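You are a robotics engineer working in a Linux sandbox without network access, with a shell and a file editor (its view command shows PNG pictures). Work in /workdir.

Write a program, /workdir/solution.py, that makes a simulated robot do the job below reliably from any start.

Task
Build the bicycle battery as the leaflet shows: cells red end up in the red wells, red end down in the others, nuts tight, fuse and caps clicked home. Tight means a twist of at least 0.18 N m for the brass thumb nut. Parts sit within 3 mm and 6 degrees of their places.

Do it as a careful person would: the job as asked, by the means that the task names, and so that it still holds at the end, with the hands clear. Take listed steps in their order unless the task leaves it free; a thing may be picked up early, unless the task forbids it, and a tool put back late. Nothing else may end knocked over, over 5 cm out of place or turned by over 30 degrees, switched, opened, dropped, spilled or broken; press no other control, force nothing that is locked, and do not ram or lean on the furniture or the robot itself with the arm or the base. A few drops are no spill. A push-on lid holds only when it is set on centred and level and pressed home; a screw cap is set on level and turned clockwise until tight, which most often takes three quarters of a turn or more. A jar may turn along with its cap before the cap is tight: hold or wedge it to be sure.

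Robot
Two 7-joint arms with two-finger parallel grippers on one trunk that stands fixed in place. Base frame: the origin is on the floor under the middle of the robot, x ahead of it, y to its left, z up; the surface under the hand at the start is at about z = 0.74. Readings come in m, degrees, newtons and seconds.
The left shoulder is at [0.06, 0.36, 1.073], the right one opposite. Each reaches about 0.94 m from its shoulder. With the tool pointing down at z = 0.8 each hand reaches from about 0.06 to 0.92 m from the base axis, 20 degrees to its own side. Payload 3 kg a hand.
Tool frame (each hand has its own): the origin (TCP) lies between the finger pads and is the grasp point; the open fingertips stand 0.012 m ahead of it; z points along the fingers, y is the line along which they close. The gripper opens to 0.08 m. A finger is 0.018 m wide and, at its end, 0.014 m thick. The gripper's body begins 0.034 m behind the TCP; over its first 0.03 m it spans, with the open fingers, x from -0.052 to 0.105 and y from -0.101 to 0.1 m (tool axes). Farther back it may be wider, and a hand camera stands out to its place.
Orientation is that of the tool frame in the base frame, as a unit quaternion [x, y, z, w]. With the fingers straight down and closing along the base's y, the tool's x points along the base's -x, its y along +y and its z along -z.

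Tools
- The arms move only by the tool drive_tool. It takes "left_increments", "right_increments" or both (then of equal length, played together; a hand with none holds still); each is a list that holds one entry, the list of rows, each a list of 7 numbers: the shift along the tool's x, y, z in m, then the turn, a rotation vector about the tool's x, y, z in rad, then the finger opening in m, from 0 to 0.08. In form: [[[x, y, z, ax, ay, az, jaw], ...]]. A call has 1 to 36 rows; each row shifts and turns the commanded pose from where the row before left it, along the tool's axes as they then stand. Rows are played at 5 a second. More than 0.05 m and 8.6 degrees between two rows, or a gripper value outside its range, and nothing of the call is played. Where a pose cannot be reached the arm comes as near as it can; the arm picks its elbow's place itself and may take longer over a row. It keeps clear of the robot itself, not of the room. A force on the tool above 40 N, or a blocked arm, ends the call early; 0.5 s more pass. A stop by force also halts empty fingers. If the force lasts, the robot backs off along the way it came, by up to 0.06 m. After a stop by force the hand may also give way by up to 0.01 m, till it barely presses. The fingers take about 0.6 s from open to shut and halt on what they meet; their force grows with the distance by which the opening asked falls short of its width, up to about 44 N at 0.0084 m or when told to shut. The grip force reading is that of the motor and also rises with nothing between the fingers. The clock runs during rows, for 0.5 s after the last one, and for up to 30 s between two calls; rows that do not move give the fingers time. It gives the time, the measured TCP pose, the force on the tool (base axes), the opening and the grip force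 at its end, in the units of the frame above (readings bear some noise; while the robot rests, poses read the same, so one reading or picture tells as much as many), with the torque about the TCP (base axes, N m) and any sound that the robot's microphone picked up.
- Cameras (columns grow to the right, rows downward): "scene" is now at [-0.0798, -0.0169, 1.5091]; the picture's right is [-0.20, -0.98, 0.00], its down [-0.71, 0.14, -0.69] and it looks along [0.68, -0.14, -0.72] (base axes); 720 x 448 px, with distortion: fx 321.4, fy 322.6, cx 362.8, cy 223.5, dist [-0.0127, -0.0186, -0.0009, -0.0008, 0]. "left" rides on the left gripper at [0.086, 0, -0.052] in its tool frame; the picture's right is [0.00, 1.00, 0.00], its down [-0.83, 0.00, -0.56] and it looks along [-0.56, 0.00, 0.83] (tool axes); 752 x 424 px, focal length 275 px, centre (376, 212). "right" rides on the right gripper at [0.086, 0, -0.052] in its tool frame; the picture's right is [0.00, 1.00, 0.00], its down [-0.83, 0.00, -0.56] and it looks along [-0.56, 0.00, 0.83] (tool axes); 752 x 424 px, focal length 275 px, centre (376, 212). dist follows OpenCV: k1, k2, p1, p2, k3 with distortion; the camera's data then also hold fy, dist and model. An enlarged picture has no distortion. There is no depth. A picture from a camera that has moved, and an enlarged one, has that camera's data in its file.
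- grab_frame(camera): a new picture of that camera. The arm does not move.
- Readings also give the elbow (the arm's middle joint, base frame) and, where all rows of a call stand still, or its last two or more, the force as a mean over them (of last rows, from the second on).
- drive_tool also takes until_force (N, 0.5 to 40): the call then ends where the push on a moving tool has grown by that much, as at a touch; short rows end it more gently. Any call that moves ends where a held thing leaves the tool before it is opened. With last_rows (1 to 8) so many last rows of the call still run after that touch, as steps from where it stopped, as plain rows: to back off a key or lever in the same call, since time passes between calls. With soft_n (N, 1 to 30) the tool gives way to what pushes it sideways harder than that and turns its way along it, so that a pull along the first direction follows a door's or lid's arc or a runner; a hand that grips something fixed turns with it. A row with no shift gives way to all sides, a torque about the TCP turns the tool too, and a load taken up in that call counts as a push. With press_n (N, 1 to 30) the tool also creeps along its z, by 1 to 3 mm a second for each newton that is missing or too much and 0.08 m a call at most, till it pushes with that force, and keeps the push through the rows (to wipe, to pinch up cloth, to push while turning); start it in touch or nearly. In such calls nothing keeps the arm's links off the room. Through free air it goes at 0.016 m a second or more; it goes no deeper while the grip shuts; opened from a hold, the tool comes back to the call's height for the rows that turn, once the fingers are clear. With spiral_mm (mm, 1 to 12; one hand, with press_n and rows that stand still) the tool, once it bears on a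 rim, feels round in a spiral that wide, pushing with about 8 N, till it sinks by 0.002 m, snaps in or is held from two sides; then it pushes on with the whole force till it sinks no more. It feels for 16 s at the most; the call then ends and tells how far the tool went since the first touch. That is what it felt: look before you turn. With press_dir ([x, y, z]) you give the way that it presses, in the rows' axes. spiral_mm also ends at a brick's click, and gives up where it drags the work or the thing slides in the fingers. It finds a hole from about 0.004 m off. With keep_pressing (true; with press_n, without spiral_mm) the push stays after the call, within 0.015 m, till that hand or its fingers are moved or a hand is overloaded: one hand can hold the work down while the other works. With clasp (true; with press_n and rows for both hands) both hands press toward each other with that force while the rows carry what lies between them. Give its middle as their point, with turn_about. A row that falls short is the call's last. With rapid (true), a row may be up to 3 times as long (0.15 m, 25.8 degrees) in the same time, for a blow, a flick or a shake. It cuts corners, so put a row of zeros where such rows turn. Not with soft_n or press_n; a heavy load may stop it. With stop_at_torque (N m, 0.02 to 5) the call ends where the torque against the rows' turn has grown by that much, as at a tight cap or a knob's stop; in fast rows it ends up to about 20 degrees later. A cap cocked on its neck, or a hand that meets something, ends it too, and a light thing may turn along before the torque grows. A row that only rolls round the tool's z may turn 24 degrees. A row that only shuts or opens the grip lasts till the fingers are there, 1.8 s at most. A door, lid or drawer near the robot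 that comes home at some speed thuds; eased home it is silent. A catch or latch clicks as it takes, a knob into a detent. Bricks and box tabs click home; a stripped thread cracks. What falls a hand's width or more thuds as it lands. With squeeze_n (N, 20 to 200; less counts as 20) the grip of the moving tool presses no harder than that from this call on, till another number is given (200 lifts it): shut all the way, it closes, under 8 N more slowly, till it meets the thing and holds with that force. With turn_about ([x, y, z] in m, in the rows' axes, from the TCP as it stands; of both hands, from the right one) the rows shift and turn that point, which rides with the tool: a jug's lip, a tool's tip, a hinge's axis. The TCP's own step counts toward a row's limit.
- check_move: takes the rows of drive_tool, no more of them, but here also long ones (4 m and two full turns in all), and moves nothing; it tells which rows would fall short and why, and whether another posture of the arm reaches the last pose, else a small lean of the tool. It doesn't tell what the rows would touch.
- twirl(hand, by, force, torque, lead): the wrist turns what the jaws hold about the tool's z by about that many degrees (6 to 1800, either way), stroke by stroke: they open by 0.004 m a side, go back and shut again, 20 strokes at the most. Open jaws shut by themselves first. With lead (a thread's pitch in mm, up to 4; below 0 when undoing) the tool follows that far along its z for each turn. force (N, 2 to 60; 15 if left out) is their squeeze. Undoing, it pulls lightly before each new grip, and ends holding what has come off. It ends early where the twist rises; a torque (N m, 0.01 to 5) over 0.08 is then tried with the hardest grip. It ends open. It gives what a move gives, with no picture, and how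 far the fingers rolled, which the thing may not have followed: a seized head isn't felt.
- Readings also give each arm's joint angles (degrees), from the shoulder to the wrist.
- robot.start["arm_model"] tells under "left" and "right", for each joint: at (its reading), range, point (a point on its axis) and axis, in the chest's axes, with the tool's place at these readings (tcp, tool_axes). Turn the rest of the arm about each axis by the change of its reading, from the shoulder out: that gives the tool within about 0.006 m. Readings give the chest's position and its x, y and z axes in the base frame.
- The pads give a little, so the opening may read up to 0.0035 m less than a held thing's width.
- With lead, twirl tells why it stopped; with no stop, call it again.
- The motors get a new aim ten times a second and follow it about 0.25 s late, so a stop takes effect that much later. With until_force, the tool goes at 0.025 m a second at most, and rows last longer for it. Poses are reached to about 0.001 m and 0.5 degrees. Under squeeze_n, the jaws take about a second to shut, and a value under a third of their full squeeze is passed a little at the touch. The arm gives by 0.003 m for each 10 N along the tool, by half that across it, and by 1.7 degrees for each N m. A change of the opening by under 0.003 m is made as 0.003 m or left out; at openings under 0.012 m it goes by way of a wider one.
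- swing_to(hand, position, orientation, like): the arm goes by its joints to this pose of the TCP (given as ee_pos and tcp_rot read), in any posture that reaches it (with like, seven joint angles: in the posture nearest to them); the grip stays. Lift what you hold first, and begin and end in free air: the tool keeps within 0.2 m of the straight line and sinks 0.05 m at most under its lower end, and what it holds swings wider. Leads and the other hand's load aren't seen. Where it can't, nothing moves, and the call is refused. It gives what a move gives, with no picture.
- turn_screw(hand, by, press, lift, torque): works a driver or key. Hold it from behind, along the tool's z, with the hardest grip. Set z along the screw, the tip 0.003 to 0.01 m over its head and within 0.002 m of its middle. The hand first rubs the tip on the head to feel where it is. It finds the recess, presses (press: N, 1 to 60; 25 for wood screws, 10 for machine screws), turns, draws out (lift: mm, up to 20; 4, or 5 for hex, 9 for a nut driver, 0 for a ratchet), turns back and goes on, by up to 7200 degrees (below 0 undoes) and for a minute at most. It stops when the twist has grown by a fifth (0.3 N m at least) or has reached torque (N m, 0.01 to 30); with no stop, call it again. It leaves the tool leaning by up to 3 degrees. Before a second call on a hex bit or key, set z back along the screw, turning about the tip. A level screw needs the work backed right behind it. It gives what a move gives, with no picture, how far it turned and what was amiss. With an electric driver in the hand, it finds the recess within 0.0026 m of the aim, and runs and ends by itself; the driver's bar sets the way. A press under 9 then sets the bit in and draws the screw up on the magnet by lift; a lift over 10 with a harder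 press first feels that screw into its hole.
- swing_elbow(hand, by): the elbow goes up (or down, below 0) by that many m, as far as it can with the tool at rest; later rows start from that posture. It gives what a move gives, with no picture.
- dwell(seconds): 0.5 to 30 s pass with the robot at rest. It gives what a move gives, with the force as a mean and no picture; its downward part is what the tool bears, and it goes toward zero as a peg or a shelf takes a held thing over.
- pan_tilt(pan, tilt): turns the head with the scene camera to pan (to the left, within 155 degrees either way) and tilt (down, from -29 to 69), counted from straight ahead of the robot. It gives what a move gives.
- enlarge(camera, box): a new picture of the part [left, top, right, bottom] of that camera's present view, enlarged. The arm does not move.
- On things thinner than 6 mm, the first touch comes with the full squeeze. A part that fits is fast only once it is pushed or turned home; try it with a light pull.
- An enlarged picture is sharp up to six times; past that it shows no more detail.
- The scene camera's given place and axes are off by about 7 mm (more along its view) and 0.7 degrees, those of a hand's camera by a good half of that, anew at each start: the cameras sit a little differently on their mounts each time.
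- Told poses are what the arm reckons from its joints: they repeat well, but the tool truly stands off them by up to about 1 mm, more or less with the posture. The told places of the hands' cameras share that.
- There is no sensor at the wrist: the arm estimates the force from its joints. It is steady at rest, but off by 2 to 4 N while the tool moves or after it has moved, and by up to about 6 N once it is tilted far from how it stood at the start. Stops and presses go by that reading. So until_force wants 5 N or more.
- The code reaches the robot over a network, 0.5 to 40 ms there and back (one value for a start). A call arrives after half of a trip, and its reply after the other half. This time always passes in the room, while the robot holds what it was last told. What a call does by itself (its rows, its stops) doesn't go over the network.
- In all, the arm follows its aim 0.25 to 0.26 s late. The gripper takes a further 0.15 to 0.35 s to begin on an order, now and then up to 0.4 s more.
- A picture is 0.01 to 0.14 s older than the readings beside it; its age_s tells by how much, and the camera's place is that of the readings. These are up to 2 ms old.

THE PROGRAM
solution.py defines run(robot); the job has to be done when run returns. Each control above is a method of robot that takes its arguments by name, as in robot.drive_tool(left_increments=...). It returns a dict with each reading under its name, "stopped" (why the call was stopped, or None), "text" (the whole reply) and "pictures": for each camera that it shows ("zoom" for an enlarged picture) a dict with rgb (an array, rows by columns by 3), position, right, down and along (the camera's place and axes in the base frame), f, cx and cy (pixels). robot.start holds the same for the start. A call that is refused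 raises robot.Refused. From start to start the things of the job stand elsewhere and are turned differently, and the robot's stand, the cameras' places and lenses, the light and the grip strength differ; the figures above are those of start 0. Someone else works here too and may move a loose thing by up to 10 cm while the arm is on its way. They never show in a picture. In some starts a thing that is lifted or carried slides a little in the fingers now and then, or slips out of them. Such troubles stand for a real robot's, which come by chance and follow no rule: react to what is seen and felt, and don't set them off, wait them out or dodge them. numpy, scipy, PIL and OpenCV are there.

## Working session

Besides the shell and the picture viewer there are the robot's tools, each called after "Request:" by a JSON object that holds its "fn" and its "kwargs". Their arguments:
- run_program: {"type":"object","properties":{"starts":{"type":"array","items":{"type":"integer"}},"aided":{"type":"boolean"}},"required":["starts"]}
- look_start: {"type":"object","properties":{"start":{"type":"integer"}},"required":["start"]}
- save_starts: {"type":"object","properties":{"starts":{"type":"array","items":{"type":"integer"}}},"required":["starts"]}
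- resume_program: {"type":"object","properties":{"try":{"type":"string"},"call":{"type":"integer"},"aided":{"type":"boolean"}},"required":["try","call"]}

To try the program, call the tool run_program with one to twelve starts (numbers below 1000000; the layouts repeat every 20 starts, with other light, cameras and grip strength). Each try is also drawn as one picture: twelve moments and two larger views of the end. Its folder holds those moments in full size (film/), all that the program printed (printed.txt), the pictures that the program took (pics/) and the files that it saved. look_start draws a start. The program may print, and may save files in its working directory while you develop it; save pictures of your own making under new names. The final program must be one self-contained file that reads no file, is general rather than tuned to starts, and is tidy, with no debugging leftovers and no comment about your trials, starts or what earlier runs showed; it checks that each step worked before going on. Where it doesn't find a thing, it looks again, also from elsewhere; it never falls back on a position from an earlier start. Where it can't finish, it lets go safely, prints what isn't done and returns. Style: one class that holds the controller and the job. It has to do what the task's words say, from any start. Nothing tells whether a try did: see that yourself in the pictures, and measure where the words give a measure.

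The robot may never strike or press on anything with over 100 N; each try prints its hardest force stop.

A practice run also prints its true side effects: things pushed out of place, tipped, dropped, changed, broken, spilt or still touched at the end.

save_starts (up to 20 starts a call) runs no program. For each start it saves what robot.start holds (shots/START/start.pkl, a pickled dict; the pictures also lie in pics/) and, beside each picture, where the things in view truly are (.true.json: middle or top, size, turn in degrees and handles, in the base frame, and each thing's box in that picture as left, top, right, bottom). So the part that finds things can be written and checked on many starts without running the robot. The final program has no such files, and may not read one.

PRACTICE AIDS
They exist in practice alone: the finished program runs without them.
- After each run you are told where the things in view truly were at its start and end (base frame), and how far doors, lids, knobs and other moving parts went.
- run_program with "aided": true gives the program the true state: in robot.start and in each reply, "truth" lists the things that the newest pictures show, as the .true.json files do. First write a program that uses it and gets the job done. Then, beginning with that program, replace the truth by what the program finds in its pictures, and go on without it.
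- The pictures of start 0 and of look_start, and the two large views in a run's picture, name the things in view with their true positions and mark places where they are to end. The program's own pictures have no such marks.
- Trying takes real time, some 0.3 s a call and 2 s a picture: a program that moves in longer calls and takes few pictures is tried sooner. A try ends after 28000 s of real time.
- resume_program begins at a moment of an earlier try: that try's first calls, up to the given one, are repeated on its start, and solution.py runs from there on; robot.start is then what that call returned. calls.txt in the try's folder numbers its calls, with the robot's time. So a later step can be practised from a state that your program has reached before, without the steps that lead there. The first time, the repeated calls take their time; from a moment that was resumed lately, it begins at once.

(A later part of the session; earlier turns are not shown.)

View /workdir/v/a.png

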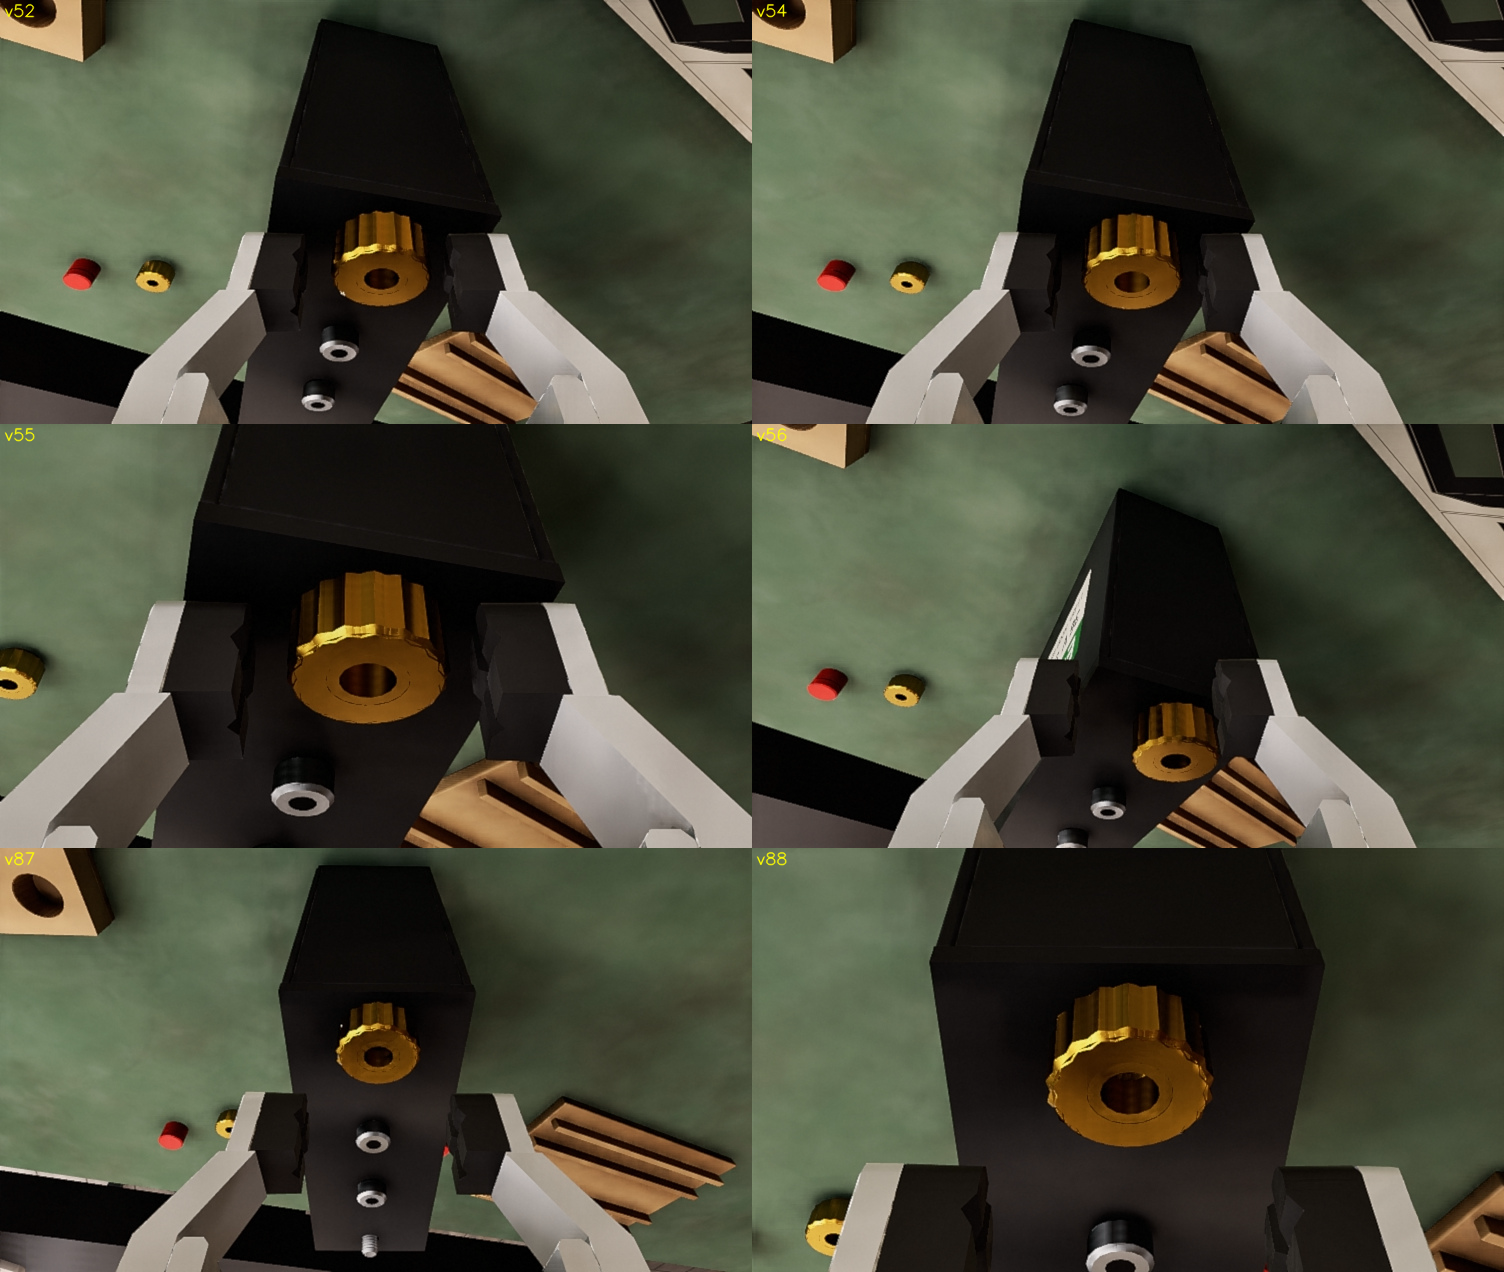

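```bash
cd /workdir && cat dev/nuts; for r in runs/042_start1*; do echo $r; grep -E "screw_down|>> twist|DONE nut" $r/log.txt | awk '/screw_down/{ok=$5; for(i=1;i<=NF;i++){if($i~/^z=/)z=$i; if($i~/^jaw=/)j=$i}; printf "%s%s ", (ok=="ok=True"?"":"!"), substr(z,5)} />> twist/{printf "(%s) ", $3} /DONE nut/{print j}'; done
```

```text
#!/usr/bin/env python3
import sys,re
for l in open(f'/workdir/runs/{sys.argv[1]}/log.txt'):
    if 'GRASP nut' in l: print('\n'+l.strip()[:150])
    elif 'INSERT nut' in l or l.startswith('nut:') or 'DONE nut' in l: print('\n'+l.strip()[:150])
    elif 'twist' in l: print(' tw'+re.search(r'twist (\S+)',l)[1]+' y'+l.split('yaw ')[1].strip(),end=' |')
    elif 'screw_down' in l and 'play' in l: print(' '+('' if 'ok=True' in l else 'STOP')+'z'+re.search(r'z=([\d.]+)',l)[1],end='')
runs/042_start123
4.9 (0.01) 4.4 (0.02) 2.9 (0.04) 1.9 (-0.01) 0.9 (-0.03) 0.4 (-0.09) 9.9 (-0.06) !9.8 (0.03) !9.6 (-0.04) !9.6 (0.18) !0.0 (0.42) jaw=22.6/33N
3.1 (-0.01) 4.4 (-0.03) 2.6 (0.09) 1.4 (0.01) 0.9 (0.04) 0.5 (-0.03) 8.8 (-0.06) !9.8 (0.46) jaw=22.6/33N
runs/042_start124
runs/042_start125
runs/042_start126
5.2 (0.02) 3.7 (-0.03) 2.6 (-0.01) 2.0 (-0.01) 0.4 (0.01) 0.1 (-0.06) 9.0 (-0.01) !9.5 (0.18) !9.2 (0.16) !9.3 (0.21) jaw=22.7/28N
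4.6 (-0.01) 4.0 (0.05) 3.6 (-0.01) 2.5 (-0.03) 1.1 (0.07) 9.9 (0.01) 9.9 (-0.02) !9.1 (0.20) !9.0 (0.17) 9.3 (0.24) !8.6 (0.24) jaw=23.5/28N
runs/042_start127
4.5 (-0.02) 4.2 (-0.02) 3.2 (-0.01) 3.1 (-0.02) 0.6 (0.08) 1.1 (-0.03) 8.6 (-0.08) !9.0 (0.22) jaw=23.5/35N
4.8 (-0.01) 4.5 (-0.02) 2.8 (-0.05) 2.6 (0.10) 2.1 (-0.02) 0.9 (-0.21) 9.4 (0.09) !9.4 (0.48) jaw=22.7/35N
runs/042_start128
5.0 (0.08) 4.3 (0.08) 2.4 (-0.07) 1.5 (0.25) 1.5 (-0.19) 0.2 (-0.02) 8.9 (-0.04) !9.5 (0.33) jaw=22.5/39N
5.6 (0.05) 5.5 (-0.10) 4.5 (0.04) 2.5 (0.11) 1.3 (-0.04) 0.7 (0.03) !9.9 (0.64) jaw=22.5/39N
runs/042_start129
5.7 (0.09) 3.9 (0.08) 2.6 (0.02) 2.5 (-0.05) 1.6 (0.07) 1.2 (-0.02) 9.5 (0.11) !9.1 (0.31) jaw=23.2/40N
4.0 (-0.03) 3.6 (0.12) 3.0 (-0.02) 1.5 (-0.01) 1.4 (-0.05) 0.2 (-0.02) !9.2 (0.51) jaw=22.4/36N
runs/042_start130
4.6 (-0.02) 4.2 (0.01) !3.3 (0.01) 3.2 (0.00) 2.4 (0.00) 0.9 (0.01) 9.8 (0.00) !9.2 (0.22) jaw=22.7/31N
5.2 (-0.04) 4.3 (0.01) 3.7 (-0.02) 1.5 (-0.01) 1.1 (0.06) 9.9 (-0.02) !0.1 (-0.02) !8.7 (0.28) jaw=22.7/31N
runs/042_start131
4.4 (-0.04) 4.3 (-0.04) 3.0 (-0.11) 2.5 (0.02) 1.4 (0.04) 0.4 (-0.04) 8.9 (0.02) !8.7 (0.48) jaw=22.6/35N
4.7 (0.04) 4.2 (0.08) 3.4 (-0.03) 2.4 (-0.11) 1.9 (-0.10) 0.5 (-0.01) 9.1 (0.02) !9.2 (0.46) jaw=22.6/35N
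runs/042_start132
5.2 (0.06) 3.3 (-0.01) 3.6 (0.02) 1.8 (0.03) 0.9 (-0.01) !1.0 (0.02) 0.3 (0.04) !9.1 (0.39) jaw=22.6/36N
4.6 (-0.02) 4.4 (-0.01) 2.9 (-0.01) 2.0 (-0.04) 1.6 (0.03) !0.6 (0.02) 9.3 (-0.01) !9.1 (-0.03) !9.4 (0.48) jaw=22.6/36N
runs/042_start133
5.4 (-0.04) 3.7 (0.08) 2.5 (-0.13) 2.3 (-0.03) 1.3 (0.00) 0.7 (-0.04) 9.5 (0.01) !9.5 (0.58) jaw=22.6/39N
4.6 (0.00) 4.7 (-0.11) 3.0 (0.01) 2.3 (0.09) 1.1 (-0.03) 9.6 (0.21) 9.6 (-0.02) !9.2 (0.44) jaw=22.6/38N
runs/042_start134
5.7 (-0.12) 3.6 (0.09) 2.6 (-0.09) 2.2 (0.13) 1.9 (0.01) 0.6 (-0.08) 9.1 (0.10) !9.4 (0.22) jaw=23.5/30N
(-0.01) 7.4 (0.03) 4.8 (0.01) 4.0 (-0.17) 2.6 (0.01) 2.0 (0.04) 0.6 (0.07) 9.8 (0.00) 8.6 (0.23) !9.5 (0.15) !8.9 (0.21) 8.5 (0.24) !9.4 (0.27) jaw=22.5/30N
```

```bash
cd /workdir && grep -n -B2 -A25 "HANDLING = " src/c_parts.py; sed -n 135,175p runs/045_start113/log.txt | grep -E "play|twist" | cut -c1-300
```

```text
67-# force in N with which it is set on.
68-Handling = namedtuple("Handling", "height play squeeze slack entry drop lean aside push")
69:HANDLING = {
70-    "red cell": Handling(69, 10, 30, 1, 22, 16.5, 25, 0, 7),
71-    "blue cell": Handling(69, 10, 30, 1, 22, 16.5, 25, 0, 7),
72-    "spacer": Handling(39, 12, 30, 1, 92, 55, 50, 0, 7),
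73-    "holder": Handling(13.5, 10, 30, 5, 56, 8, 30, 115, 7),
74-    "board": Handling(21, 10, 30, 3, 44, 4, 25, 115, 7),
75-    "fuse": Handling(20, 12, 40, 4, 6.6, 5, 50, 0, 18),
76-    "cover": Handling(101, 18, 40, 1, 82, 1, 25, 170, 7),
77-    "nut": Handling(13.5, 12, 40, 1, 7, 7.5, 4, 0, 6),
78-    "cap": Handling(14, 12, 30, 1, 7, 1, 25, 0, 24),
79-}
80-
81-
82-# By how much a part may be tipped when it is left on the table. A flat one then drops onto a face.
83-TIPPED = {"red cell": [90], "blue cell": [90], "spacer": [90], "fuse": [90], "nut": [25], "cap": [25, 112]}
84-
85-
86-def symmetries(kind):
87-    """The turns about its own z that leave a part as it is."""
88-    return [at(yaw=yaw) for yaw in range(0, 360, 15 if SHAPE[kind][0].round else 180)]
89-
90-
91-Grip = namedtuple("Grip", "tool width cost")
92-
93-
94-def grips(kind):
      play c660 lower right ok=True {'until_force': 10} z=871.2 err=[ 0.69 -0.1  -0.12] rot=[0.19 0.17 0.  ] F=[-0.4, -1.1, 0.5] T=[0.03, 0.33, 0.08] jaw=36.3/0N None
      play c665 regrip right ok=True {'squeeze_n': 40} z=869.9 err=[-0.1  0.4  0. ] rot=[-0. -0.  0.] F=[-1.2, -0.8, -0.9] T=[0.15, 0.02, 0.07] jaw=23.2/25N None
      play c666 screw_down right ok=False {'stop_at_torque': 0.3} z=869.6 err=[-0.47 -0.23  1.38] rot=[  0.11   0.15 121.48] F=[0.3, 1.5, 0.5] T=[-0.31, 0.21, 0.26] jaw=23.2/25N stopped in row 7 (right hand): the torque grew by the amount asked; the commanded pose is 
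      >> twist 0.20 [-0.03 -0.01  0.2 ] yaw 16.4
      play c676 regrip right ok=True {'squeeze_n': 40} z=869.6 err=[ 0.1 -0.3  0. ] rot=[ 0.    0.   -0.11] F=[1.7, -2.2, 0.7] T=[-0.04, 0.37, 0.12] jaw=23.6/25N None
      play c677 screw_down right ok=False {'stop_at_torque': 0.3} z=869.0 err=[ 1.09 -0.58  1.07] rot=[ -0.07  -0.53 168.62] F=[0.8, -0.1, -1.1] T=[0.0, 0.16, 0.18] jaw=23.2/25N stopped in row 10 (right hand): the torque grew by the amount asked; the commanded pose is
      >> twist 0.20 [ 0.04 -0.19  0.2 ] yaw 16.4
      play c687 regrip right ok=True {'squeeze_n': 40} z=869.5 err=[ 0.1 -0.4  0.1] rot=[-0.11 -0.02 -0.  ] F=[1.3, -1.4, 0.2] T=[-0.01, 0.35, 0.04] jaw=23.9/25N None
      play c688 screw_down right ok=False {'stop_at_torque': 0.3} z=869.0 err=[0.13 0.16 1.16] rot=[ -0.29   0.29 118.58] F=[0.8, -0.1, 0.9] T=[-0.13, 0.39, 0.19] jaw=22.6/25N stopped in row 5 (right hand): the torque grew by the amount asked; the commanded pose is 
      >> twist 0.23 [ 0.02 -0.05  0.23] yaw 14.6
```

```bash
cd /workdir && for r in runs/042_start1* runs/045_start113; do echo -n "$r: "; for s in 20 30 40; do echo -n " sq$s: "; grep -E "play.*'squeeze_n': $s" $r/log.txt | grep -oE "jaw=[0-9.]+/[0-9]+N" | sed 's/.*\///' | sort | uniq -c | sort -rn | head -2 | awk '{printf "%s(x%s) ", $2, $1}'; done; echo; done; grep -n -A12 -i "twirl" dev/*.py | head -40
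```

```text
runs/042_start123:  sq20:  sq30: 33N(x13) 34N(x2)  sq40: 33N(x21) 
runs/042_start124:  sq20:  sq30: 24N(x12) 23N(x1)  sq40: 
runs/042_start125:  sq20:  sq30: 32N(x14) 33N(x2)  sq40: 
runs/042_start126:  sq20:  sq30: 28N(x17) 29N(x1)  sq40: 28N(x24) 
runs/042_start127:  sq20:  sq30: 28N(x12) 27N(x2)  sq40: 35N(x18) 36N(x1) 
runs/042_start128:  sq20:  sq30: 27N(x10) 26N(x4)  sq40: 39N(x18) 38N(x2) 
runs/042_start129:  sq20:  sq30: 26N(x9) 27N(x5)  sq40: 39N(x9) 40N(x4) 
runs/042_start130:  sq20:  sq30: 31N(x15) 30N(x1)  sq40: 31N(x16) 30N(x2) 
runs/042_start131:  sq20:  sq30: 28N(x11) 27N(x5)  sq40: 35N(x16) 34N(x2) 
runs/042_start132:  sq20:  sq30: 28N(x11) 29N(x2)  sq40: 36N(x20) 
runs/042_start133:  sq20:  sq30: 27N(x13) 26N(x2)  sq40: 39N(x17) 40N(x2) 
runs/042_start134:  sq20:  sq30: 30N(x14) 29N(x3)  sq40: 30N(x23) 29N(x3) 
runs/045_start113:  sq20: 20N(x1)  sq30: 25N(x2)  sq40: 25N(x18) 26N(x3) 
dev/x6.py:16:        s.reading.update(robot.twirl(hand=h,by=1080,force=15,torque=.25,lead=1.25)); s.say('twirl',h); notes(s); print(yaw_of(s.tcp(h)),s.reading['right_joint angles'],time.time()-t,[k for k in s.reading if not k.startswith(('left','right'))])
dev/x6.py:17:        s.keep('twirl',s.close_up(h,corners(N,SHAPE['nut']),25))
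dev/x6.py-18-        if 'twist' in s.reading['text']: break
dev/x6.py-19-    s.jaw[h]=s.opening(h)
dev/x6.py-20-    s.move(h,at(z=60)@s.tcp(h),jaw=40)
dev/x6.py-21-    v=s.keep('after',s.close_up(h,corners(N,SHAPE['nut']),25),kind='nut')
dev/x6.py-22-    r=fit([v],sh,base,(3,3,.5,.1,.1,3),4,bodies=[(N,SHAPE['nut'])]); print('  base',twist(inv(base)@r.pose),r[1:]); base=r.pose
dev/x6.py-23-    N=at(*carry(base,(STUD_X,0,115)),0)
dev/x6.py-24-    r=fit([v],SHAPE['nut'],N,(.2,.2,4,.1,.1,.01),4); print('  nut',twist(inv(N)@r.pose),r[1:]); s.log[-1]['pose']=r.pose
dev/x6.py-25-    # cap
dev/x6.py-26-    held=pick(s,h,'cap',at(554.9,-104,740),at(z=14)@downward(75-90),(4,4,.3,.1,.1,.01),36,reach=5,z=930); print('held',twist(held))
dev/x6.py-27-    N=at(*carry(base,(-POST_X,0,115)),0); G=N@inv(held)
dev/x6.py-28-    s.move(h,hi(G,930),at(z=45)@G); s.say('peek',h)
dev/x6.py-29-    v=s.keep('peek',s.close_up(h,corners(N,SHAPE['nut']),25),kind='cover')
```

```bash
cd /workdir && ./mk dev/log.py && python3 -c "import solution"
```

```text
(no output)
```

Request:
{"fn": "run_program", "kwargs": {"starts": [135,136,137,138,139,140,141,142,143,144,145,146]}}

```text
start 135: the program ran to its end; ended at 1013 s after 665 calls; force stops 0; side effects: none; picture: runs/046_start135/film.png
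truly, at the start (base frame, m): 
truly, at the end (base frame, m): battery base middle [0.673, 0.042, 0.801], turned 155.0 degrees; lithium cell middle [0.645, 0.042, 0.783], turned -74.0 degrees; lithium cell middle [0.712, 0.01, 0.783], turned -148.0 degrees; lithium cell middle [0.623, 0.052, 0.783], turned -148.0 degrees; lithium cell middle [0.69, 0.021, 0.783], turned -42.0 degrees; lithium cell middle [0.668, 0.031, 0.783], turned -103.0 degrees; cell holder middle [0.673, 0.043, 0.812], turned 155.0 degrees; contact board middle [0.673, 0.042, 0.826], turned -25.0 degrees; battery cover middle [0.77, -0.299, 0.797], turned 111.0 degrees; spacer tube middle [0.605, 0.073, 0.788], turned -87.0 degrees; spacer tube middle [0.74, 0.011, 0.788], turned -66.0 degrees; blade fuse middle [0.679, 0.06, 0.829], turned -25.0 degrees; brass thumb nut middle [0.609, 0.196, 0.746], turned -170.0 degrees; brass thumb nut middle [0.52, 0.113, 0.746], turned -99.0 degrees; socket cap middle [0.506, 0.039, 0.747], turned -130.0 degrees; socket cap middle [0.489, -0.116, 0.747], turned -166.0 degrees
Not done: 1 x fuse, 1 x cover, 2 x nut, 2 x cap

start 136: the program ran to its end; ended at 1008 s after 656 calls; force stops 0; side effects: none; picture: runs/046_start136/film.png
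truly, at the start (base frame, m): battery base middle [0.668, 0.007, 0.801], turned -98.0 degrees; lithium cell middle [0.612, 0.195, 0.78], turned -95.0 degrees; lithium cell middle [0.625, 0.332, 0.78], turned -95.0 degrees; lithium cell middle [0.667, 0.236, 0.78], turned -95.0 degrees; lithium cell middle [0.621, 0.287, 0.78], turned -95.0 degrees; lithium cell middle [0.662, 0.19, 0.78], turned -95.0 degrees; lithium cell middle [0.675, 0.328, 0.78], turned -95.0 degrees; lithium cell middle [0.617, 0.241, 0.78], turned -95.0 degrees; lithium cell middle [0.658, 0.144, 0.78], turned -95.0 degrees; lithium cell middle [0.671, 0.282, 0.78], turned -95.0 degrees; lithium cell middle [0.608, 0.149, 0.78], turned -95.0 degrees; cell holder middle [0.444, -0.377, 0.763], turned 116.0 degrees; contact board middle [0.643, -0.368, 0.752], turned 12.0 degrees; battery cover middle [0.706, -0.216, 0.797], turned 99.0 degrees; spacer tube middle [0.531, 0.018, 0.758], turned 161.0 degrees; spacer tube middle [0.493, 0.009, 0.758], turned -147.0 degrees
truly, at the end (base frame, m): battery base middle [0.663, 0.004, 0.801], turned -98.0 degrees; cell holder middle [0.664, 0.004, 0.812], turned -98.0 degrees; contact board middle [0.664, 0.004, 0.826], turned 82.0 degrees; battery cover middle [0.664, 0.004, 0.805], turned 82.0 degrees; blade fuse middle [0.664, 0.004, 0.837], turned 82.0 degrees; brass thumb nut middle [0.674, 0.077, 0.861], turned 6.0 degrees; brass thumb nut middle [0.653, -0.069, 0.861], turned 159.0 degrees; socket cap middle [0.661, -0.017, 0.862], turned -56.0 degrees; socket cap middle [0.667, 0.024, 0.862], turned 179.0 degrees
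The battery is built.

start 137: the program ran to its end; ended at 1090 s after 660 calls; force stops 0; side effects: none; picture: runs/046_start137/film.png
truly, at the start (base frame, m): 
truly, at the end (base frame, m): battery base middle [0.659, -0.089, 0.801], turned -3.0 degrees; lithium cell middle [0.634, -0.076, 0.783], turned -125.0 degrees; lithium cell middle [0.609, -0.074, 0.783], turned -78.0 degrees; lithium cell middle [0.685, -0.078, 0.783], turned -153.0 degrees; lithium cell middle [0.709, -0.079, 0.783], turned -123.0 degrees; lithium cell middle [0.659, -0.077, 0.783], turned -93.0 degrees; cell holder middle [0.659, -0.089, 0.812], turned -3.0 degrees; contact board middle [0.658, -0.089, 0.826], turned -3.0 degrees; battery cover middle [0.659, -0.089, 0.805], turned 177.0 degrees; blade fuse middle [0.659, -0.089, 0.837], turned -3.0 degrees; brass thumb nut middle [0.732, -0.092, 0.861], turned -12.0 degrees; brass thumb nut middle [0.585, -0.085, 0.861], turned -117.0 degrees; socket cap middle [0.68, -0.09, 0.862], turned 87.0 degrees; socket cap middle [0.638, -0.088, 0.862], turned -105.0 degrees
The battery is built.

start 138: the program ran to its end; ended at 1133 s after 701 calls; force stops 0; side effects: none; picture: runs/046_start138/film.png
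truly, at the start (base frame, m): battery base middle [0.698, -0.156, 0.801], turned -160.0 degrees; lithium cell middle [0.714, 0.066, 0.78], turned -82.0 degrees; lithium cell middle [0.695, 0.203, 0.78], turned -82.0 degrees; lithium cell middle [0.757, 0.119, 0.78], turned -82.0 degrees; lithium cell middle [0.701, 0.157, 0.78], turned -82.0 degrees; lithium cell middle [0.764, 0.073, 0.78], turned -82.0 degrees; lithium cell middle [0.744, 0.21, 0.78], turned -82.0 degrees; lithium cell middle [0.708, 0.112, 0.78], turned -82.0 degrees; lithium cell middle [0.77, 0.028, 0.78], turned -82.0 degrees; lithium cell middle [0.751, 0.164, 0.78], turned -82.0 degrees; lithium cell middle [0.721, 0.021, 0.78], turned -82.0 degrees; cell holder middle [0.475, -0.361, 0.759], turned 81.0 degrees; contact board middle [0.59, -0.366, 0.765], turned -82.0 degrees; battery cover middle [0.751, -0.353, 0.797], turned 107.0 degrees; spacer tube middle [0.54, 0.253, 0.758], turned -162.0 degrees; spacer tube middle [0.581, 0.033, 0.758], turned -29.0 degrees
truly, at the end (base frame, m): battery base middle [0.683, -0.153, 0.801], turned -171.0 degrees; battery cover middle [0.683, -0.152, 0.805], turned -171.0 degrees; brass thumb nut middle [0.61, -0.165, 0.861], turned -67.0 degrees; brass thumb nut middle [0.756, -0.141, 0.861], turned 19.0 degrees; socket cap middle [0.703, -0.149, 0.862], turned -178.0 degrees; socket cap middle [0.662, -0.156, 0.862], turned 177.0 degrees
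The battery is built.

start 139: the program ran to its end; ended at 1066 s after 643 calls; force stops 0; side effects: none; picture: runs/046_start139/film.png
truly, at the start (base frame, m): battery base middle [0.549, -0.014, 0.801], turned 89.0 degrees; lithium cell middle [0.6, 0.188, 0.78], turned -58.0 degrees; lithium cell middle [0.528, 0.305, 0.78], turned -58.0 degrees; lithium cell middle [0.619, 0.253, 0.78], turned -58.0 degrees; lithium cell middle [0.552, 0.266, 0.78], turned -58.0 degrees; lithium cell middle [0.643, 0.214, 0.78], turned -58.0 degrees; lithium cell middle [0.571, 0.332, 0.78], turned -58.0 degrees; lithium cell middle [0.576, 0.227, 0.78], turned -58.0 degrees; lithium cell middle [0.667, 0.175, 0.78], turned -58.0 degrees; lithium cell middle [0.595, 0.293, 0.78], turned -58.0 degrees; lithium cell middle [0.625, 0.149, 0.78], turned -58.0 degrees; cell holder middle [0.349, -0.255, 0.746], turned 87.0 degrees; contact board middle [0.518, -0.299, 0.765], turned -48.0 degrees; battery cover middle [0.712, -0.288, 0.797], turned 157.0 degrees; spacer tube middle [0.508, 0.439, 0.758], turned -94.0 degrees; spacer tube middle [0.56, 0.401, 0.758], turned -80.0 degrees
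truly, at the end (base frame, m): battery base middle [0.548, -0.015, 0.801], turned 87.0 degrees; cell holder middle [0.548, -0.015, 0.812], turned 87.0 degrees; contact board middle [0.548, -0.015, 0.826], turned 87.0 degrees; battery cover middle [0.548, -0.015, 0.805], turned -93.0 degrees; blade fuse middle [0.548, -0.015, 0.837], turned -93.0 degrees; brass thumb nut middle [0.544, -0.089, 0.861], turned -40.0 degrees; brass thumb nut middle [0.551, 0.059, 0.861], turned -83.0 degrees; socket cap middle [0.547, -0.036, 0.862], turned -178.0 degrees; socket cap middle [0.549, 0.006, 0.862], turned -30.0 degrees
The battery is built.

start 140: the program ran to its end; ended at 1051 s after 644 calls; force stops 0; side effects: none; picture: runs/046_start140/film.png
truly, at the start (base frame, m): battery base middle [0.638, -0.197, 0.801], turned -105.0 degrees; lithium cell middle [0.685, 0.04, 0.78], turned -105.0 degrees; lithium cell middle [0.721, 0.173, 0.78], turned -105.0 degrees; lithium cell middle [0.746, 0.071, 0.78], turned -105.0 degrees; lithium cell middle [0.709, 0.129, 0.78], turned -105.0 degrees; lithium cell middle [0.734, 0.027, 0.78], turned -105.0 degrees; lithium cell middle [0.769, 0.16, 0.78], turned -105.0 degrees; lithium cell middle [0.697, 0.084, 0.78], turned -105.0 degrees; lithium cell middle [0.722, -0.017, 0.78], turned -105.0 degrees; lithium cell middle [0.757, 0.116, 0.78], turned -105.0 degrees; lithium cell middle [0.673, -0.004, 0.78], turned -105.0 degrees; cell holder middle [0.473, -0.425, 0.759], turned -13.0 degrees; contact board middle [0.593, -0.453, 0.765], turned -104.0 degrees; battery cover middle [0.766, -0.216, 0.797], turned 70.0 degrees; spacer tube middle [0.599, 0.143, 0.758], turned -121.0 degrees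; spacer tube middle [0.449, -0.153, 0.758], turned -1.0 degrees
truly, at the end (base frame, m): battery base middle [0.637, -0.198, 0.801], turned -105.0 degrees; lithium cell middle [0.625, -0.195, 0.783], turned -120.0 degrees; lithium cell middle [0.619, -0.219, 0.783], turned -46.0 degrees; lithium cell middle [0.638, -0.147, 0.783], turned 17.0 degrees; lithium cell middle [0.632, -0.171, 0.783], turned -90.0 degrees; lithium cell middle [0.612, -0.243, 0.783], turned 167.0 degrees; cell holder middle [0.637, -0.198, 0.812], turned 75.0 degrees; contact board middle [0.637, -0.198, 0.826], turned -105.0 degrees; battery cover middle [0.637, -0.198, 0.805], turned 75.0 degrees; spacer tube middle [0.657, -0.127, 0.788], turned -106.0 degrees; blade fuse middle [0.637, -0.198, 0.837], turned 75.0 degrees; brass thumb nut middle [0.618, -0.269, 0.861], turned -41.0 degrees; brass thumb nut middle [0.656, -0.126, 0.861], turned -14.0 degrees; socket cap middle [0.631, -0.219, 0.862], turned 3.0 degrees; socket cap middle [0.642, -0.178, 0.862], turned 53.0 degrees
The battery is built.

start 141: the program ran to its end; ended at 1233 s after 720 calls; force stops 0; side effects: none; picture: runs/046_start141/film.png
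truly, at the start (base frame, m): battery base middle [0.604, -0.139, 0.801], turned 137.0 degrees; lithium cell middle [0.5, 0.152, 0.78], turned -87.0 degrees; lithium cell middle [0.494, 0.29, 0.78], turned -87.0 degrees; lithium cell middle [0.548, 0.2, 0.78], turned -87.0 degrees; lithium cell middle [0.496, 0.244, 0.78], turned -87.0 degrees; lithium cell middle [0.55, 0.154, 0.78], turned -87.0 degrees; lithium cell middle [0.544, 0.292, 0.78], turned -87.0 degrees; lithium cell middle [0.498, 0.198, 0.78], turned -87.0 degrees; lithium cell middle [0.552, 0.109, 0.78], turned -87.0 degrees; lithium cell middle [0.546, 0.246, 0.78], turned -87.0 degrees; lithium cell middle [0.502, 0.106, 0.78], turned -87.0 degrees; cell holder middle [0.434, -0.351, 0.763], turned 87.0 degrees; contact board middle [0.52, -0.362, 0.765], turned -87.0 degrees; battery cover middle [0.762, -0.435, 0.797], turned 8.0 degrees; spacer tube middle [0.688, 0.078, 0.758], turned -155.0 degrees; spacer tube middle [0.371, -0.1, 0.758], turned 148.0 degrees
truly, at the end (base frame, m): battery base middle [0.605, -0.141, 0.801], turned 139.0 degrees; cell holder middle [0.605, -0.141, 0.812], turned -41.0 degrees; contact board middle [0.606, -0.141, 0.826], turned -41.0 degrees; battery cover middle [0.605, -0.141, 0.805], turned -41.0 degrees; spacer tube middle [0.55, -0.092, 0.788], turned 104.0 degrees; blade fuse middle [0.606, -0.141, 0.837], turned -41.0 degrees; brass thumb nut middle [0.661, -0.19, 0.861], turned -47.0 degrees; brass thumb nut middle [0.55, -0.092, 0.861], turned 11.0 degrees; socket cap middle [0.589, -0.127, 0.862], turned -60.0 degrees; socket cap middle [0.621, -0.154, 0.862], turned 118.0 degrees
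The battery is built.

start 142: the program ran to its end; ended at 1168 s after 690 calls; force stops 0; side effects: none; picture: runs/046_start142/film.png
truly, at the start (base frame, m): battery base middle [0.551, -0.151, 0.801], turned -72.0 degrees; lithium cell middle [0.509, 0.07, 0.78], turned -98.0 degrees; lithium cell middle [0.528, 0.207, 0.78], turned -98.0 degrees; lithium cell middle [0.565, 0.109, 0.78], turned -98.0 degrees; lithium cell middle [0.521, 0.161, 0.78], turned -98.0 degrees; lithium cell middle [0.558, 0.063, 0.78], turned -98.0 degrees; lithium cell middle [0.577, 0.2, 0.78], turned -98.0 degrees; lithium cell middle [0.515, 0.116, 0.78], turned -98.0 degrees; lithium cell middle [0.552, 0.018, 0.78], turned -98.0 degrees; lithium cell middle [0.571, 0.155, 0.78], turned -98.0 degrees; lithium cell middle [0.503, 0.025, 0.78], turned -98.0 degrees; cell holder middle [0.398, -0.489, 0.758], turned -55.0 degrees; contact board middle [0.531, -0.439, 0.765], turned -95.0 degrees; battery cover middle [0.647, -0.39, 0.797], turned -102.0 degrees; spacer tube middle [0.679, 0.217, 0.758], turned -134.0 degrees; spacer tube middle [0.429, -0.036, 0.758], turned 83.0 degrees
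truly, at the end (base frame, m): battery base middle [0.549, -0.148, 0.801], turned -79.0 degrees; battery cover middle [0.549, -0.147, 0.805], turned -79.0 degrees; brass thumb nut middle [0.563, -0.221, 0.861], turned -68.0 degrees; brass thumb nut middle [0.535, -0.075, 0.861], turned 179.0 degrees; socket cap middle [0.553, -0.168, 0.862], turned 128.0 degrees; socket cap middle [0.545, -0.127, 0.862], turned 179.0 degrees
The battery is built.

start 143: the program ran to its end; ended at 777 s after 503 calls; force stops 0; side effects: none; picture: runs/046_start143/film.png
truly, at the start (base frame, m): battery base middle [0.684, 0.066, 0.801], turned -107.0 degrees; lithium cell middle [0.554, 0.273, 0.78], turned -107.0 degrees; lithium cell middle [0.595, 0.405, 0.78], turned -107.0 degrees; lithium cell middle [0.616, 0.302, 0.78], turned -107.0 degrees; lithium cell middle [0.582, 0.361, 0.78], turned -107.0 degrees; lithium cell middle [0.602, 0.259, 0.78], turned -107.0 degrees; lithium cell middle [0.643, 0.39, 0.78], turned -107.0 degrees; lithium cell middle [0.568, 0.317, 0.78], turned -107.0 degrees; lithium cell middle [0.589, 0.215, 0.78], turned -107.0 degrees; lithium cell middle [0.629, 0.346, 0.78], turned -107.0 degrees; lithium cell middle [0.541, 0.229, 0.78], turned -107.0 degrees; cell holder middle [0.494, 0.04, 0.761], turned -18.0 degrees; contact board middle [0.511, -0.2, 0.765], turned -90.0 degrees; battery cover middle [0.663, -0.176, 0.797], turned 101.0 degrees; spacer tube middle [0.414, 0.131, 0.758], turned 0.0 degrees; spacer tube middle [0.494, 0.489, 0.758], turned 111.0 degrees
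truly, at the end (base frame, m): battery base middle [0.684, 0.066, 0.801], turned -107.0 degrees; lithium cell middle [0.658, 0.022, 0.783], turned 160.0 degrees; lithium cell middle [0.673, 0.069, 0.783], turned 175.0 degrees; lithium cell middle [0.687, 0.117, 0.783], turned -109.0 degrees; lithium cell middle [0.679, 0.093, 0.783], turned -94.0 degrees; lithium cell middle [0.665, 0.045, 0.783], turned -139.0 degrees; cell holder middle [0.684, 0.065, 0.812], turned -107.0 degrees; contact board middle [0.684, 0.065, 0.826], turned -107.0 degrees; battery cover middle [0.663, -0.176, 0.797], turned 101.0 degrees; spacer tube middle [0.662, -0.005, 0.788], turned -62.0 degrees; blade fuse middle [0.347, -0.173, 0.743], turned -61.0 degrees; brass thumb nut middle [0.394, 0.256, 0.746], turned 63.0 degrees; brass thumb nut middle [0.429, 0.19, 0.746], turned -114.0 degrees; socket cap middle [0.483, 0.114, 0.747], turned 69.0 degrees; socket cap middle [0.359, -0.051, 0.747], turned 28.0 degrees
Not done: 1 x fuse, 1 x cover, 2 x nut, 2 x cap

start 144: the program ran to its end; ended at 1025 s after 642 calls; force stops 0; side effects: none; picture: runs/046_start144/film.png
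truly, at the start (base frame, m): battery base middle [0.637, -0.082, 0.801], turned -135.0 degrees; lithium cell middle [0.621, 0.172, 0.78], turned -86.0 degrees; lithium cell middle [0.612, 0.31, 0.78], turned -86.0 degrees; lithium cell middle [0.668, 0.221, 0.78], turned -86.0 degrees; lithium cell middle [0.615, 0.264, 0.78], turned -86.0 degrees; lithium cell middle [0.671, 0.175, 0.78], turned -86.0 degrees; lithium cell middle [0.662, 0.313, 0.78], turned -86.0 degrees; lithium cell middle [0.618, 0.218, 0.78], turned -86.0 degrees; lithium cell middle [0.674, 0.129, 0.78], turned -86.0 degrees; lithium cell middle [0.665, 0.267, 0.78], turned -86.0 degrees; lithium cell middle [0.624, 0.126, 0.78], turned -86.0 degrees; cell holder middle [0.449, -0.385, 0.751], turned -94.0 degrees; contact board middle [0.584, -0.346, 0.765], turned -92.0 degrees; battery cover middle [0.823, -0.314, 0.797], turned 4.0 degrees; spacer tube middle [0.699, 0.066, 0.758], turned 92.0 degrees; spacer tube middle [0.549, 0.163, 0.758], turned -39.0 degrees
truly, at the end (base frame, m): battery base middle [0.635, -0.089, 0.801], turned -137.0 degrees; lithium cell middle [0.59, -0.114, 0.783], turned -132.0 degrees; lithium cell middle [0.627, -0.08, 0.783], turned -88.0 degrees; lithium cell middle [0.645, -0.063, 0.783], turned -88.0 degrees; lithium cell middle [0.664, -0.046, 0.783], turned -58.0 degrees; lithium cell middle [0.609, -0.097, 0.783], turned -148.0 degrees; cell holder middle [0.635, -0.09, 0.812], turned -137.0 degrees; contact board middle [0.635, -0.09, 0.826], turned -137.0 degrees; battery cover middle [0.635, -0.09, 0.805], turned 43.0 degrees; blade fuse middle [0.635, -0.09, 0.837], turned -137.0 degrees; brass thumb nut middle [0.689, -0.039, 0.861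], turned -6.0 degrees; brass thumb nut middle [0.581, -0.14, 0.861], turned 85.0 degrees; socket cap middle [0.62, -0.104, 0.862], turned 173.0 degrees; socket cap middle [0.651, -0.075, 0.862], turned 28.0 degrees
The battery is built.

start 145: the program ran to its end; ended at 1011 s after 657 calls; force stops 0; side effects: none; picture: runs/046_start145/film.png
truly, at the start (base frame, m): 
truly, at the end (base frame, m): battery base middle [0.67, -0.1, 0.801], turned -178.0 degrees; battery cover middle [0.67, -0.1, 0.805], turned -179.0 degrees; brass thumb nut middle [0.596, -0.102, 0.861], turned -8.0 degrees; brass thumb nut middle [0.744, -0.098, 0.861], turned -33.0 degrees; socket cap middle [0.691, -0.1, 0.862], turned -60.0 degrees; socket cap middle [0.649, -0.101, 0.862], turned 146.0 degrees
The battery is built.

start 146: the program ran to its end; ended at 1119 s after 727 calls; force stops 0; side effects: none; picture: runs/046_start146/film.png
truly, at the start (base frame, m): battery base middle [0.662, -0.037, 0.801], turned -14.0 degrees; lithium cell middle [0.694, 0.206, 0.78], turned -59.0 degrees; lithium cell middle [0.624, 0.324, 0.78], turned -59.0 degrees; lithium cell middle [0.714, 0.271, 0.78], turned -59.0 degrees; lithium cell middle [0.647, 0.285, 0.78], turned -59.0 degrees; lithium cell middle [0.737, 0.231, 0.78], turned -59.0 degrees; lithium cell middle [0.667, 0.35, 0.78], turned -59.0 degrees; lithium cell middle [0.671, 0.245, 0.78], turned -59.0 degrees; lithium cell middle [0.761, 0.192, 0.78], turned -59.0 degrees; lithium cell middle [0.69, 0.31, 0.78], turned -59.0 degrees; lithium cell middle [0.718, 0.166, 0.78], turned -59.0 degrees; cell holder middle [0.428, -0.134, 0.746], turned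 -90.0 degrees; contact board middle [0.486, -0.329, 0.762], turned 180.0 degrees; battery cover middle [0.842, -0.258, 0.797], turned -176.0 degrees; spacer tube middle [0.437, 0.406, 0.758], turned -101.0 degrees; spacer tube middle [0.524, 0.103, 0.758], turned 85.0 degrees
truly, at the end (base frame, m): battery base middle [0.652, -0.046, 0.801], turned -24.0 degrees; battery cover middle [0.652, -0.045, 0.805], turned 156.0 degrees; brass thumb nut middle [0.585, -0.016, 0.861], turned -162.0 degrees; brass thumb nut middle [0.72, -0.076, 0.861], turned 168.0 degrees; socket cap middle [0.633, -0.036, 0.862], turned 77.0 degrees; socket cap middle [0.671, -0.053, 0.862], turned -165.0 degrees
The battery is built.
```

```bash
cd /workdir; for s in 135 143; do dev/br 046_start$s | awk '/DONE board/{p=1} p' | cut -c1-700 | head -50; done
```

```text
[564s c358] DONE board 14  I216:91 L217:92(0.0) I218:93 L219:96(0.1) <r sl0> G220:90(0.1) <in 0.0> M221:95(0.1) L222:87(0.4) L223:93(0.2) SWING F224:93(z0.1) F225:14(z-0.1)
     SWING
[582s c378] identify 7s missing {} base (array([672.61,  42.08]), 154.6)
     I226:88 L227:88(0.1) I231:70x6 L234:58(0.4) <r sl2> G235:38(1.1) <in 0.0> M236:85(0.1) L237:86(1.6) L238:95(0.1) L239:84(0.2) L240:88(0.1) P241:78(0.2) STOP[c399 z=853.2] F242:52(z1.4) F243:90(z2.4) SWING L244:87(0.1) L245:85(0.1) STOP[c407 z=862.2] F246:49(z2.4) F247:52(z-0.8) F248:25(z1.3) F249:98(z-0.6) F250:99(z-0.6) F251:23(z-0.0) L252:89(0.3) L253:87(0.3) <r sl0> G254:87(0.9)
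[642s c415] TOOK BACK fuse 14 base [673.68  43.02] 155.1
     <in 1.4> M255:83(0.0) L256:58(0.2) L257:36(0.7) L258:68(0.4) L259:31(0.2) P260:23(0.3) STOP[c427 z=851.3] P261:71(1.3) STOP[c432 z=851.4] P262:67(1.3) STOP[c437 z=851.1] P263:55(0.9) STOP[c444 z=850.9] P264:38(0.5) STOP[c451 z=851.2] F265:28(z-2.0) F266:53(z0.2) F267:17(z0.4) F268:84(z-0.1) F269:55(z-1.7) F270:21(z0.4) L271:90(1.1) L272:84(0.1) STOP[c457 z=858.0] F273:44(z-2.6) F274:40(z2.3) F275:19(z-0.3) F276:32(z0.6) F277:30(z-0.5) F278:23(z-0.7)
fuse: it is not on its seat
[707s c477] identify 8s missing {} base (array([671.06,  40.94]), 154.9)
     L279:92(2.0) L280:94(0.1) F281:32(z0.5) F282:27(z2.4) F283:18(z0.6) F284:32(z0.2) F285:42(z0.1) F286:25(z-0.5) I287:0x114 L401:0(0.0)
fuse: it is not where it was seen
[746s c500] identify 7s missing {} base (array([672.39,  41.94]), 155.0)
     I421:44x114 L516:44(0.0)
fuse: it is not where it was seen
     SWING SWING
[779s c524] identify 7s missing {'fuse': 1} base (array([671.59,  41.75]), 154.8)
[795s c541] identify 16s missing {} base (array([671.59,  41.74]), 154.8)
     I536:90x20 L537:90(0.0)
fuse: it is not where it was seen
[824s c560] identify 8s missing {} base (array([671.54,  41.68]), 154.9)
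     I557:72x114 L652:71(0.1)
fuse: it is not where it was seen
[851s c580] identify 8s missing {'fuse': 1} base (array([672.27,  42.07]), 154.9)
[868s c597] identify 17s missing {'fuse': 1} base (array([672.47,  42.62]), 155.3)
     SWING
[897s c616] identify 21s missing {'fuse': 1} base (array([672.47,  42.62]), 155.3)
[926s c633] identify 28s missing {} base (array([672.47,  42.62]), 155.3)
     I740:62x114 L767:62(0.0)
fuse: it is not where it was seen
     SWING SWING
[986s c658] identify 7s missing {} base (array([671.73,  41.  ]), 154.9)
     I793:52x114 L882:52(0.0) I883:25x5 L888:12(0.0)
fuse: it is not where it was seen
Not done: 1 x fuse, 1 x cover, 2 x nut, 2 x cap
[1012s c665] END real 1143s cpu 234s
[515s c328] DONE board 14  I204:99 L205:99(0.0) I206:98 L207:96(0.2) <l sl1> G208:94(0.2) <in 0.0> M209:94(0.0) L210:90(0.2) L211:87(0.1) F212:99(z-0.2) F213:26(z-0.6)
[525s c345] identify 7s missing {} base (array([684.35,  62.62]), -107.1)
     ['left hand out of reach, approached as far as the arm can: row 26  STOP[c347 z=919.9]
fuse: the left arm didn't get there
[552s c364] identify 7s missing {} base (array([683.78,  62.79]), -107.2)
     SWING ['left hand out of reach, approached as far as the arm can: row 26  STOP[c368 z=919.1]
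fuse: the left arm didn't get there
     SWING SWING
[589s c389] identify 8s missing {} base (array([684.83,  62.68]), -107.1)
     ['left hand out of reach, approached as far as the arm can: row 26  STOP[c391 z=919.1]
fuse: the left arm didn't get there
[616s c408] identify 7s missing {} base (array([683.38,  62.8 ]), -107.2)
     SWING ['left hand out of reach, approached as far as the arm can: row 26  STOP[c412 z=918.4]
fuse: the left arm didn't get there
     SWING SWING
[654s c433] identify 7s missing {} base (array([683.58,  62.79]), -107.1)
     ['left hand out of reach, approached as far as the arm can: row 26  STOP[c435 z=922.5]
fuse: the left arm didn't get there
[682s c452] identify 7s missing {} base (array([684.56,  63.42]), -107.1)
     SWING ['left hand out of reach, approached as far as the arm can: row 26  STOP[c456 z=919.5]
fuse: the left arm didn't get there
     SWING SWING
[719s c477] identify 8s missing {} base (array([683.78,  63.13]), -107.1)
     ['left hand out of reach, approached as far as the arm can: row 26  STOP[c479 z=921.7]
fuse: the left arm didn't get there
[746s c496] identify 8s missing {} base (array([683.8 ,  62.88]), -107.2)
     SWING ['left hand out of reach, approached as far as the arm can: row 26  STOP[c500 z=921.1]
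fuse: the left arm didn't get there
     SWING
Not done: 1 x fuse, 1 x cover, 2 x nut, 2 x cap
[776s c503] END real 810s cpu 122s
```

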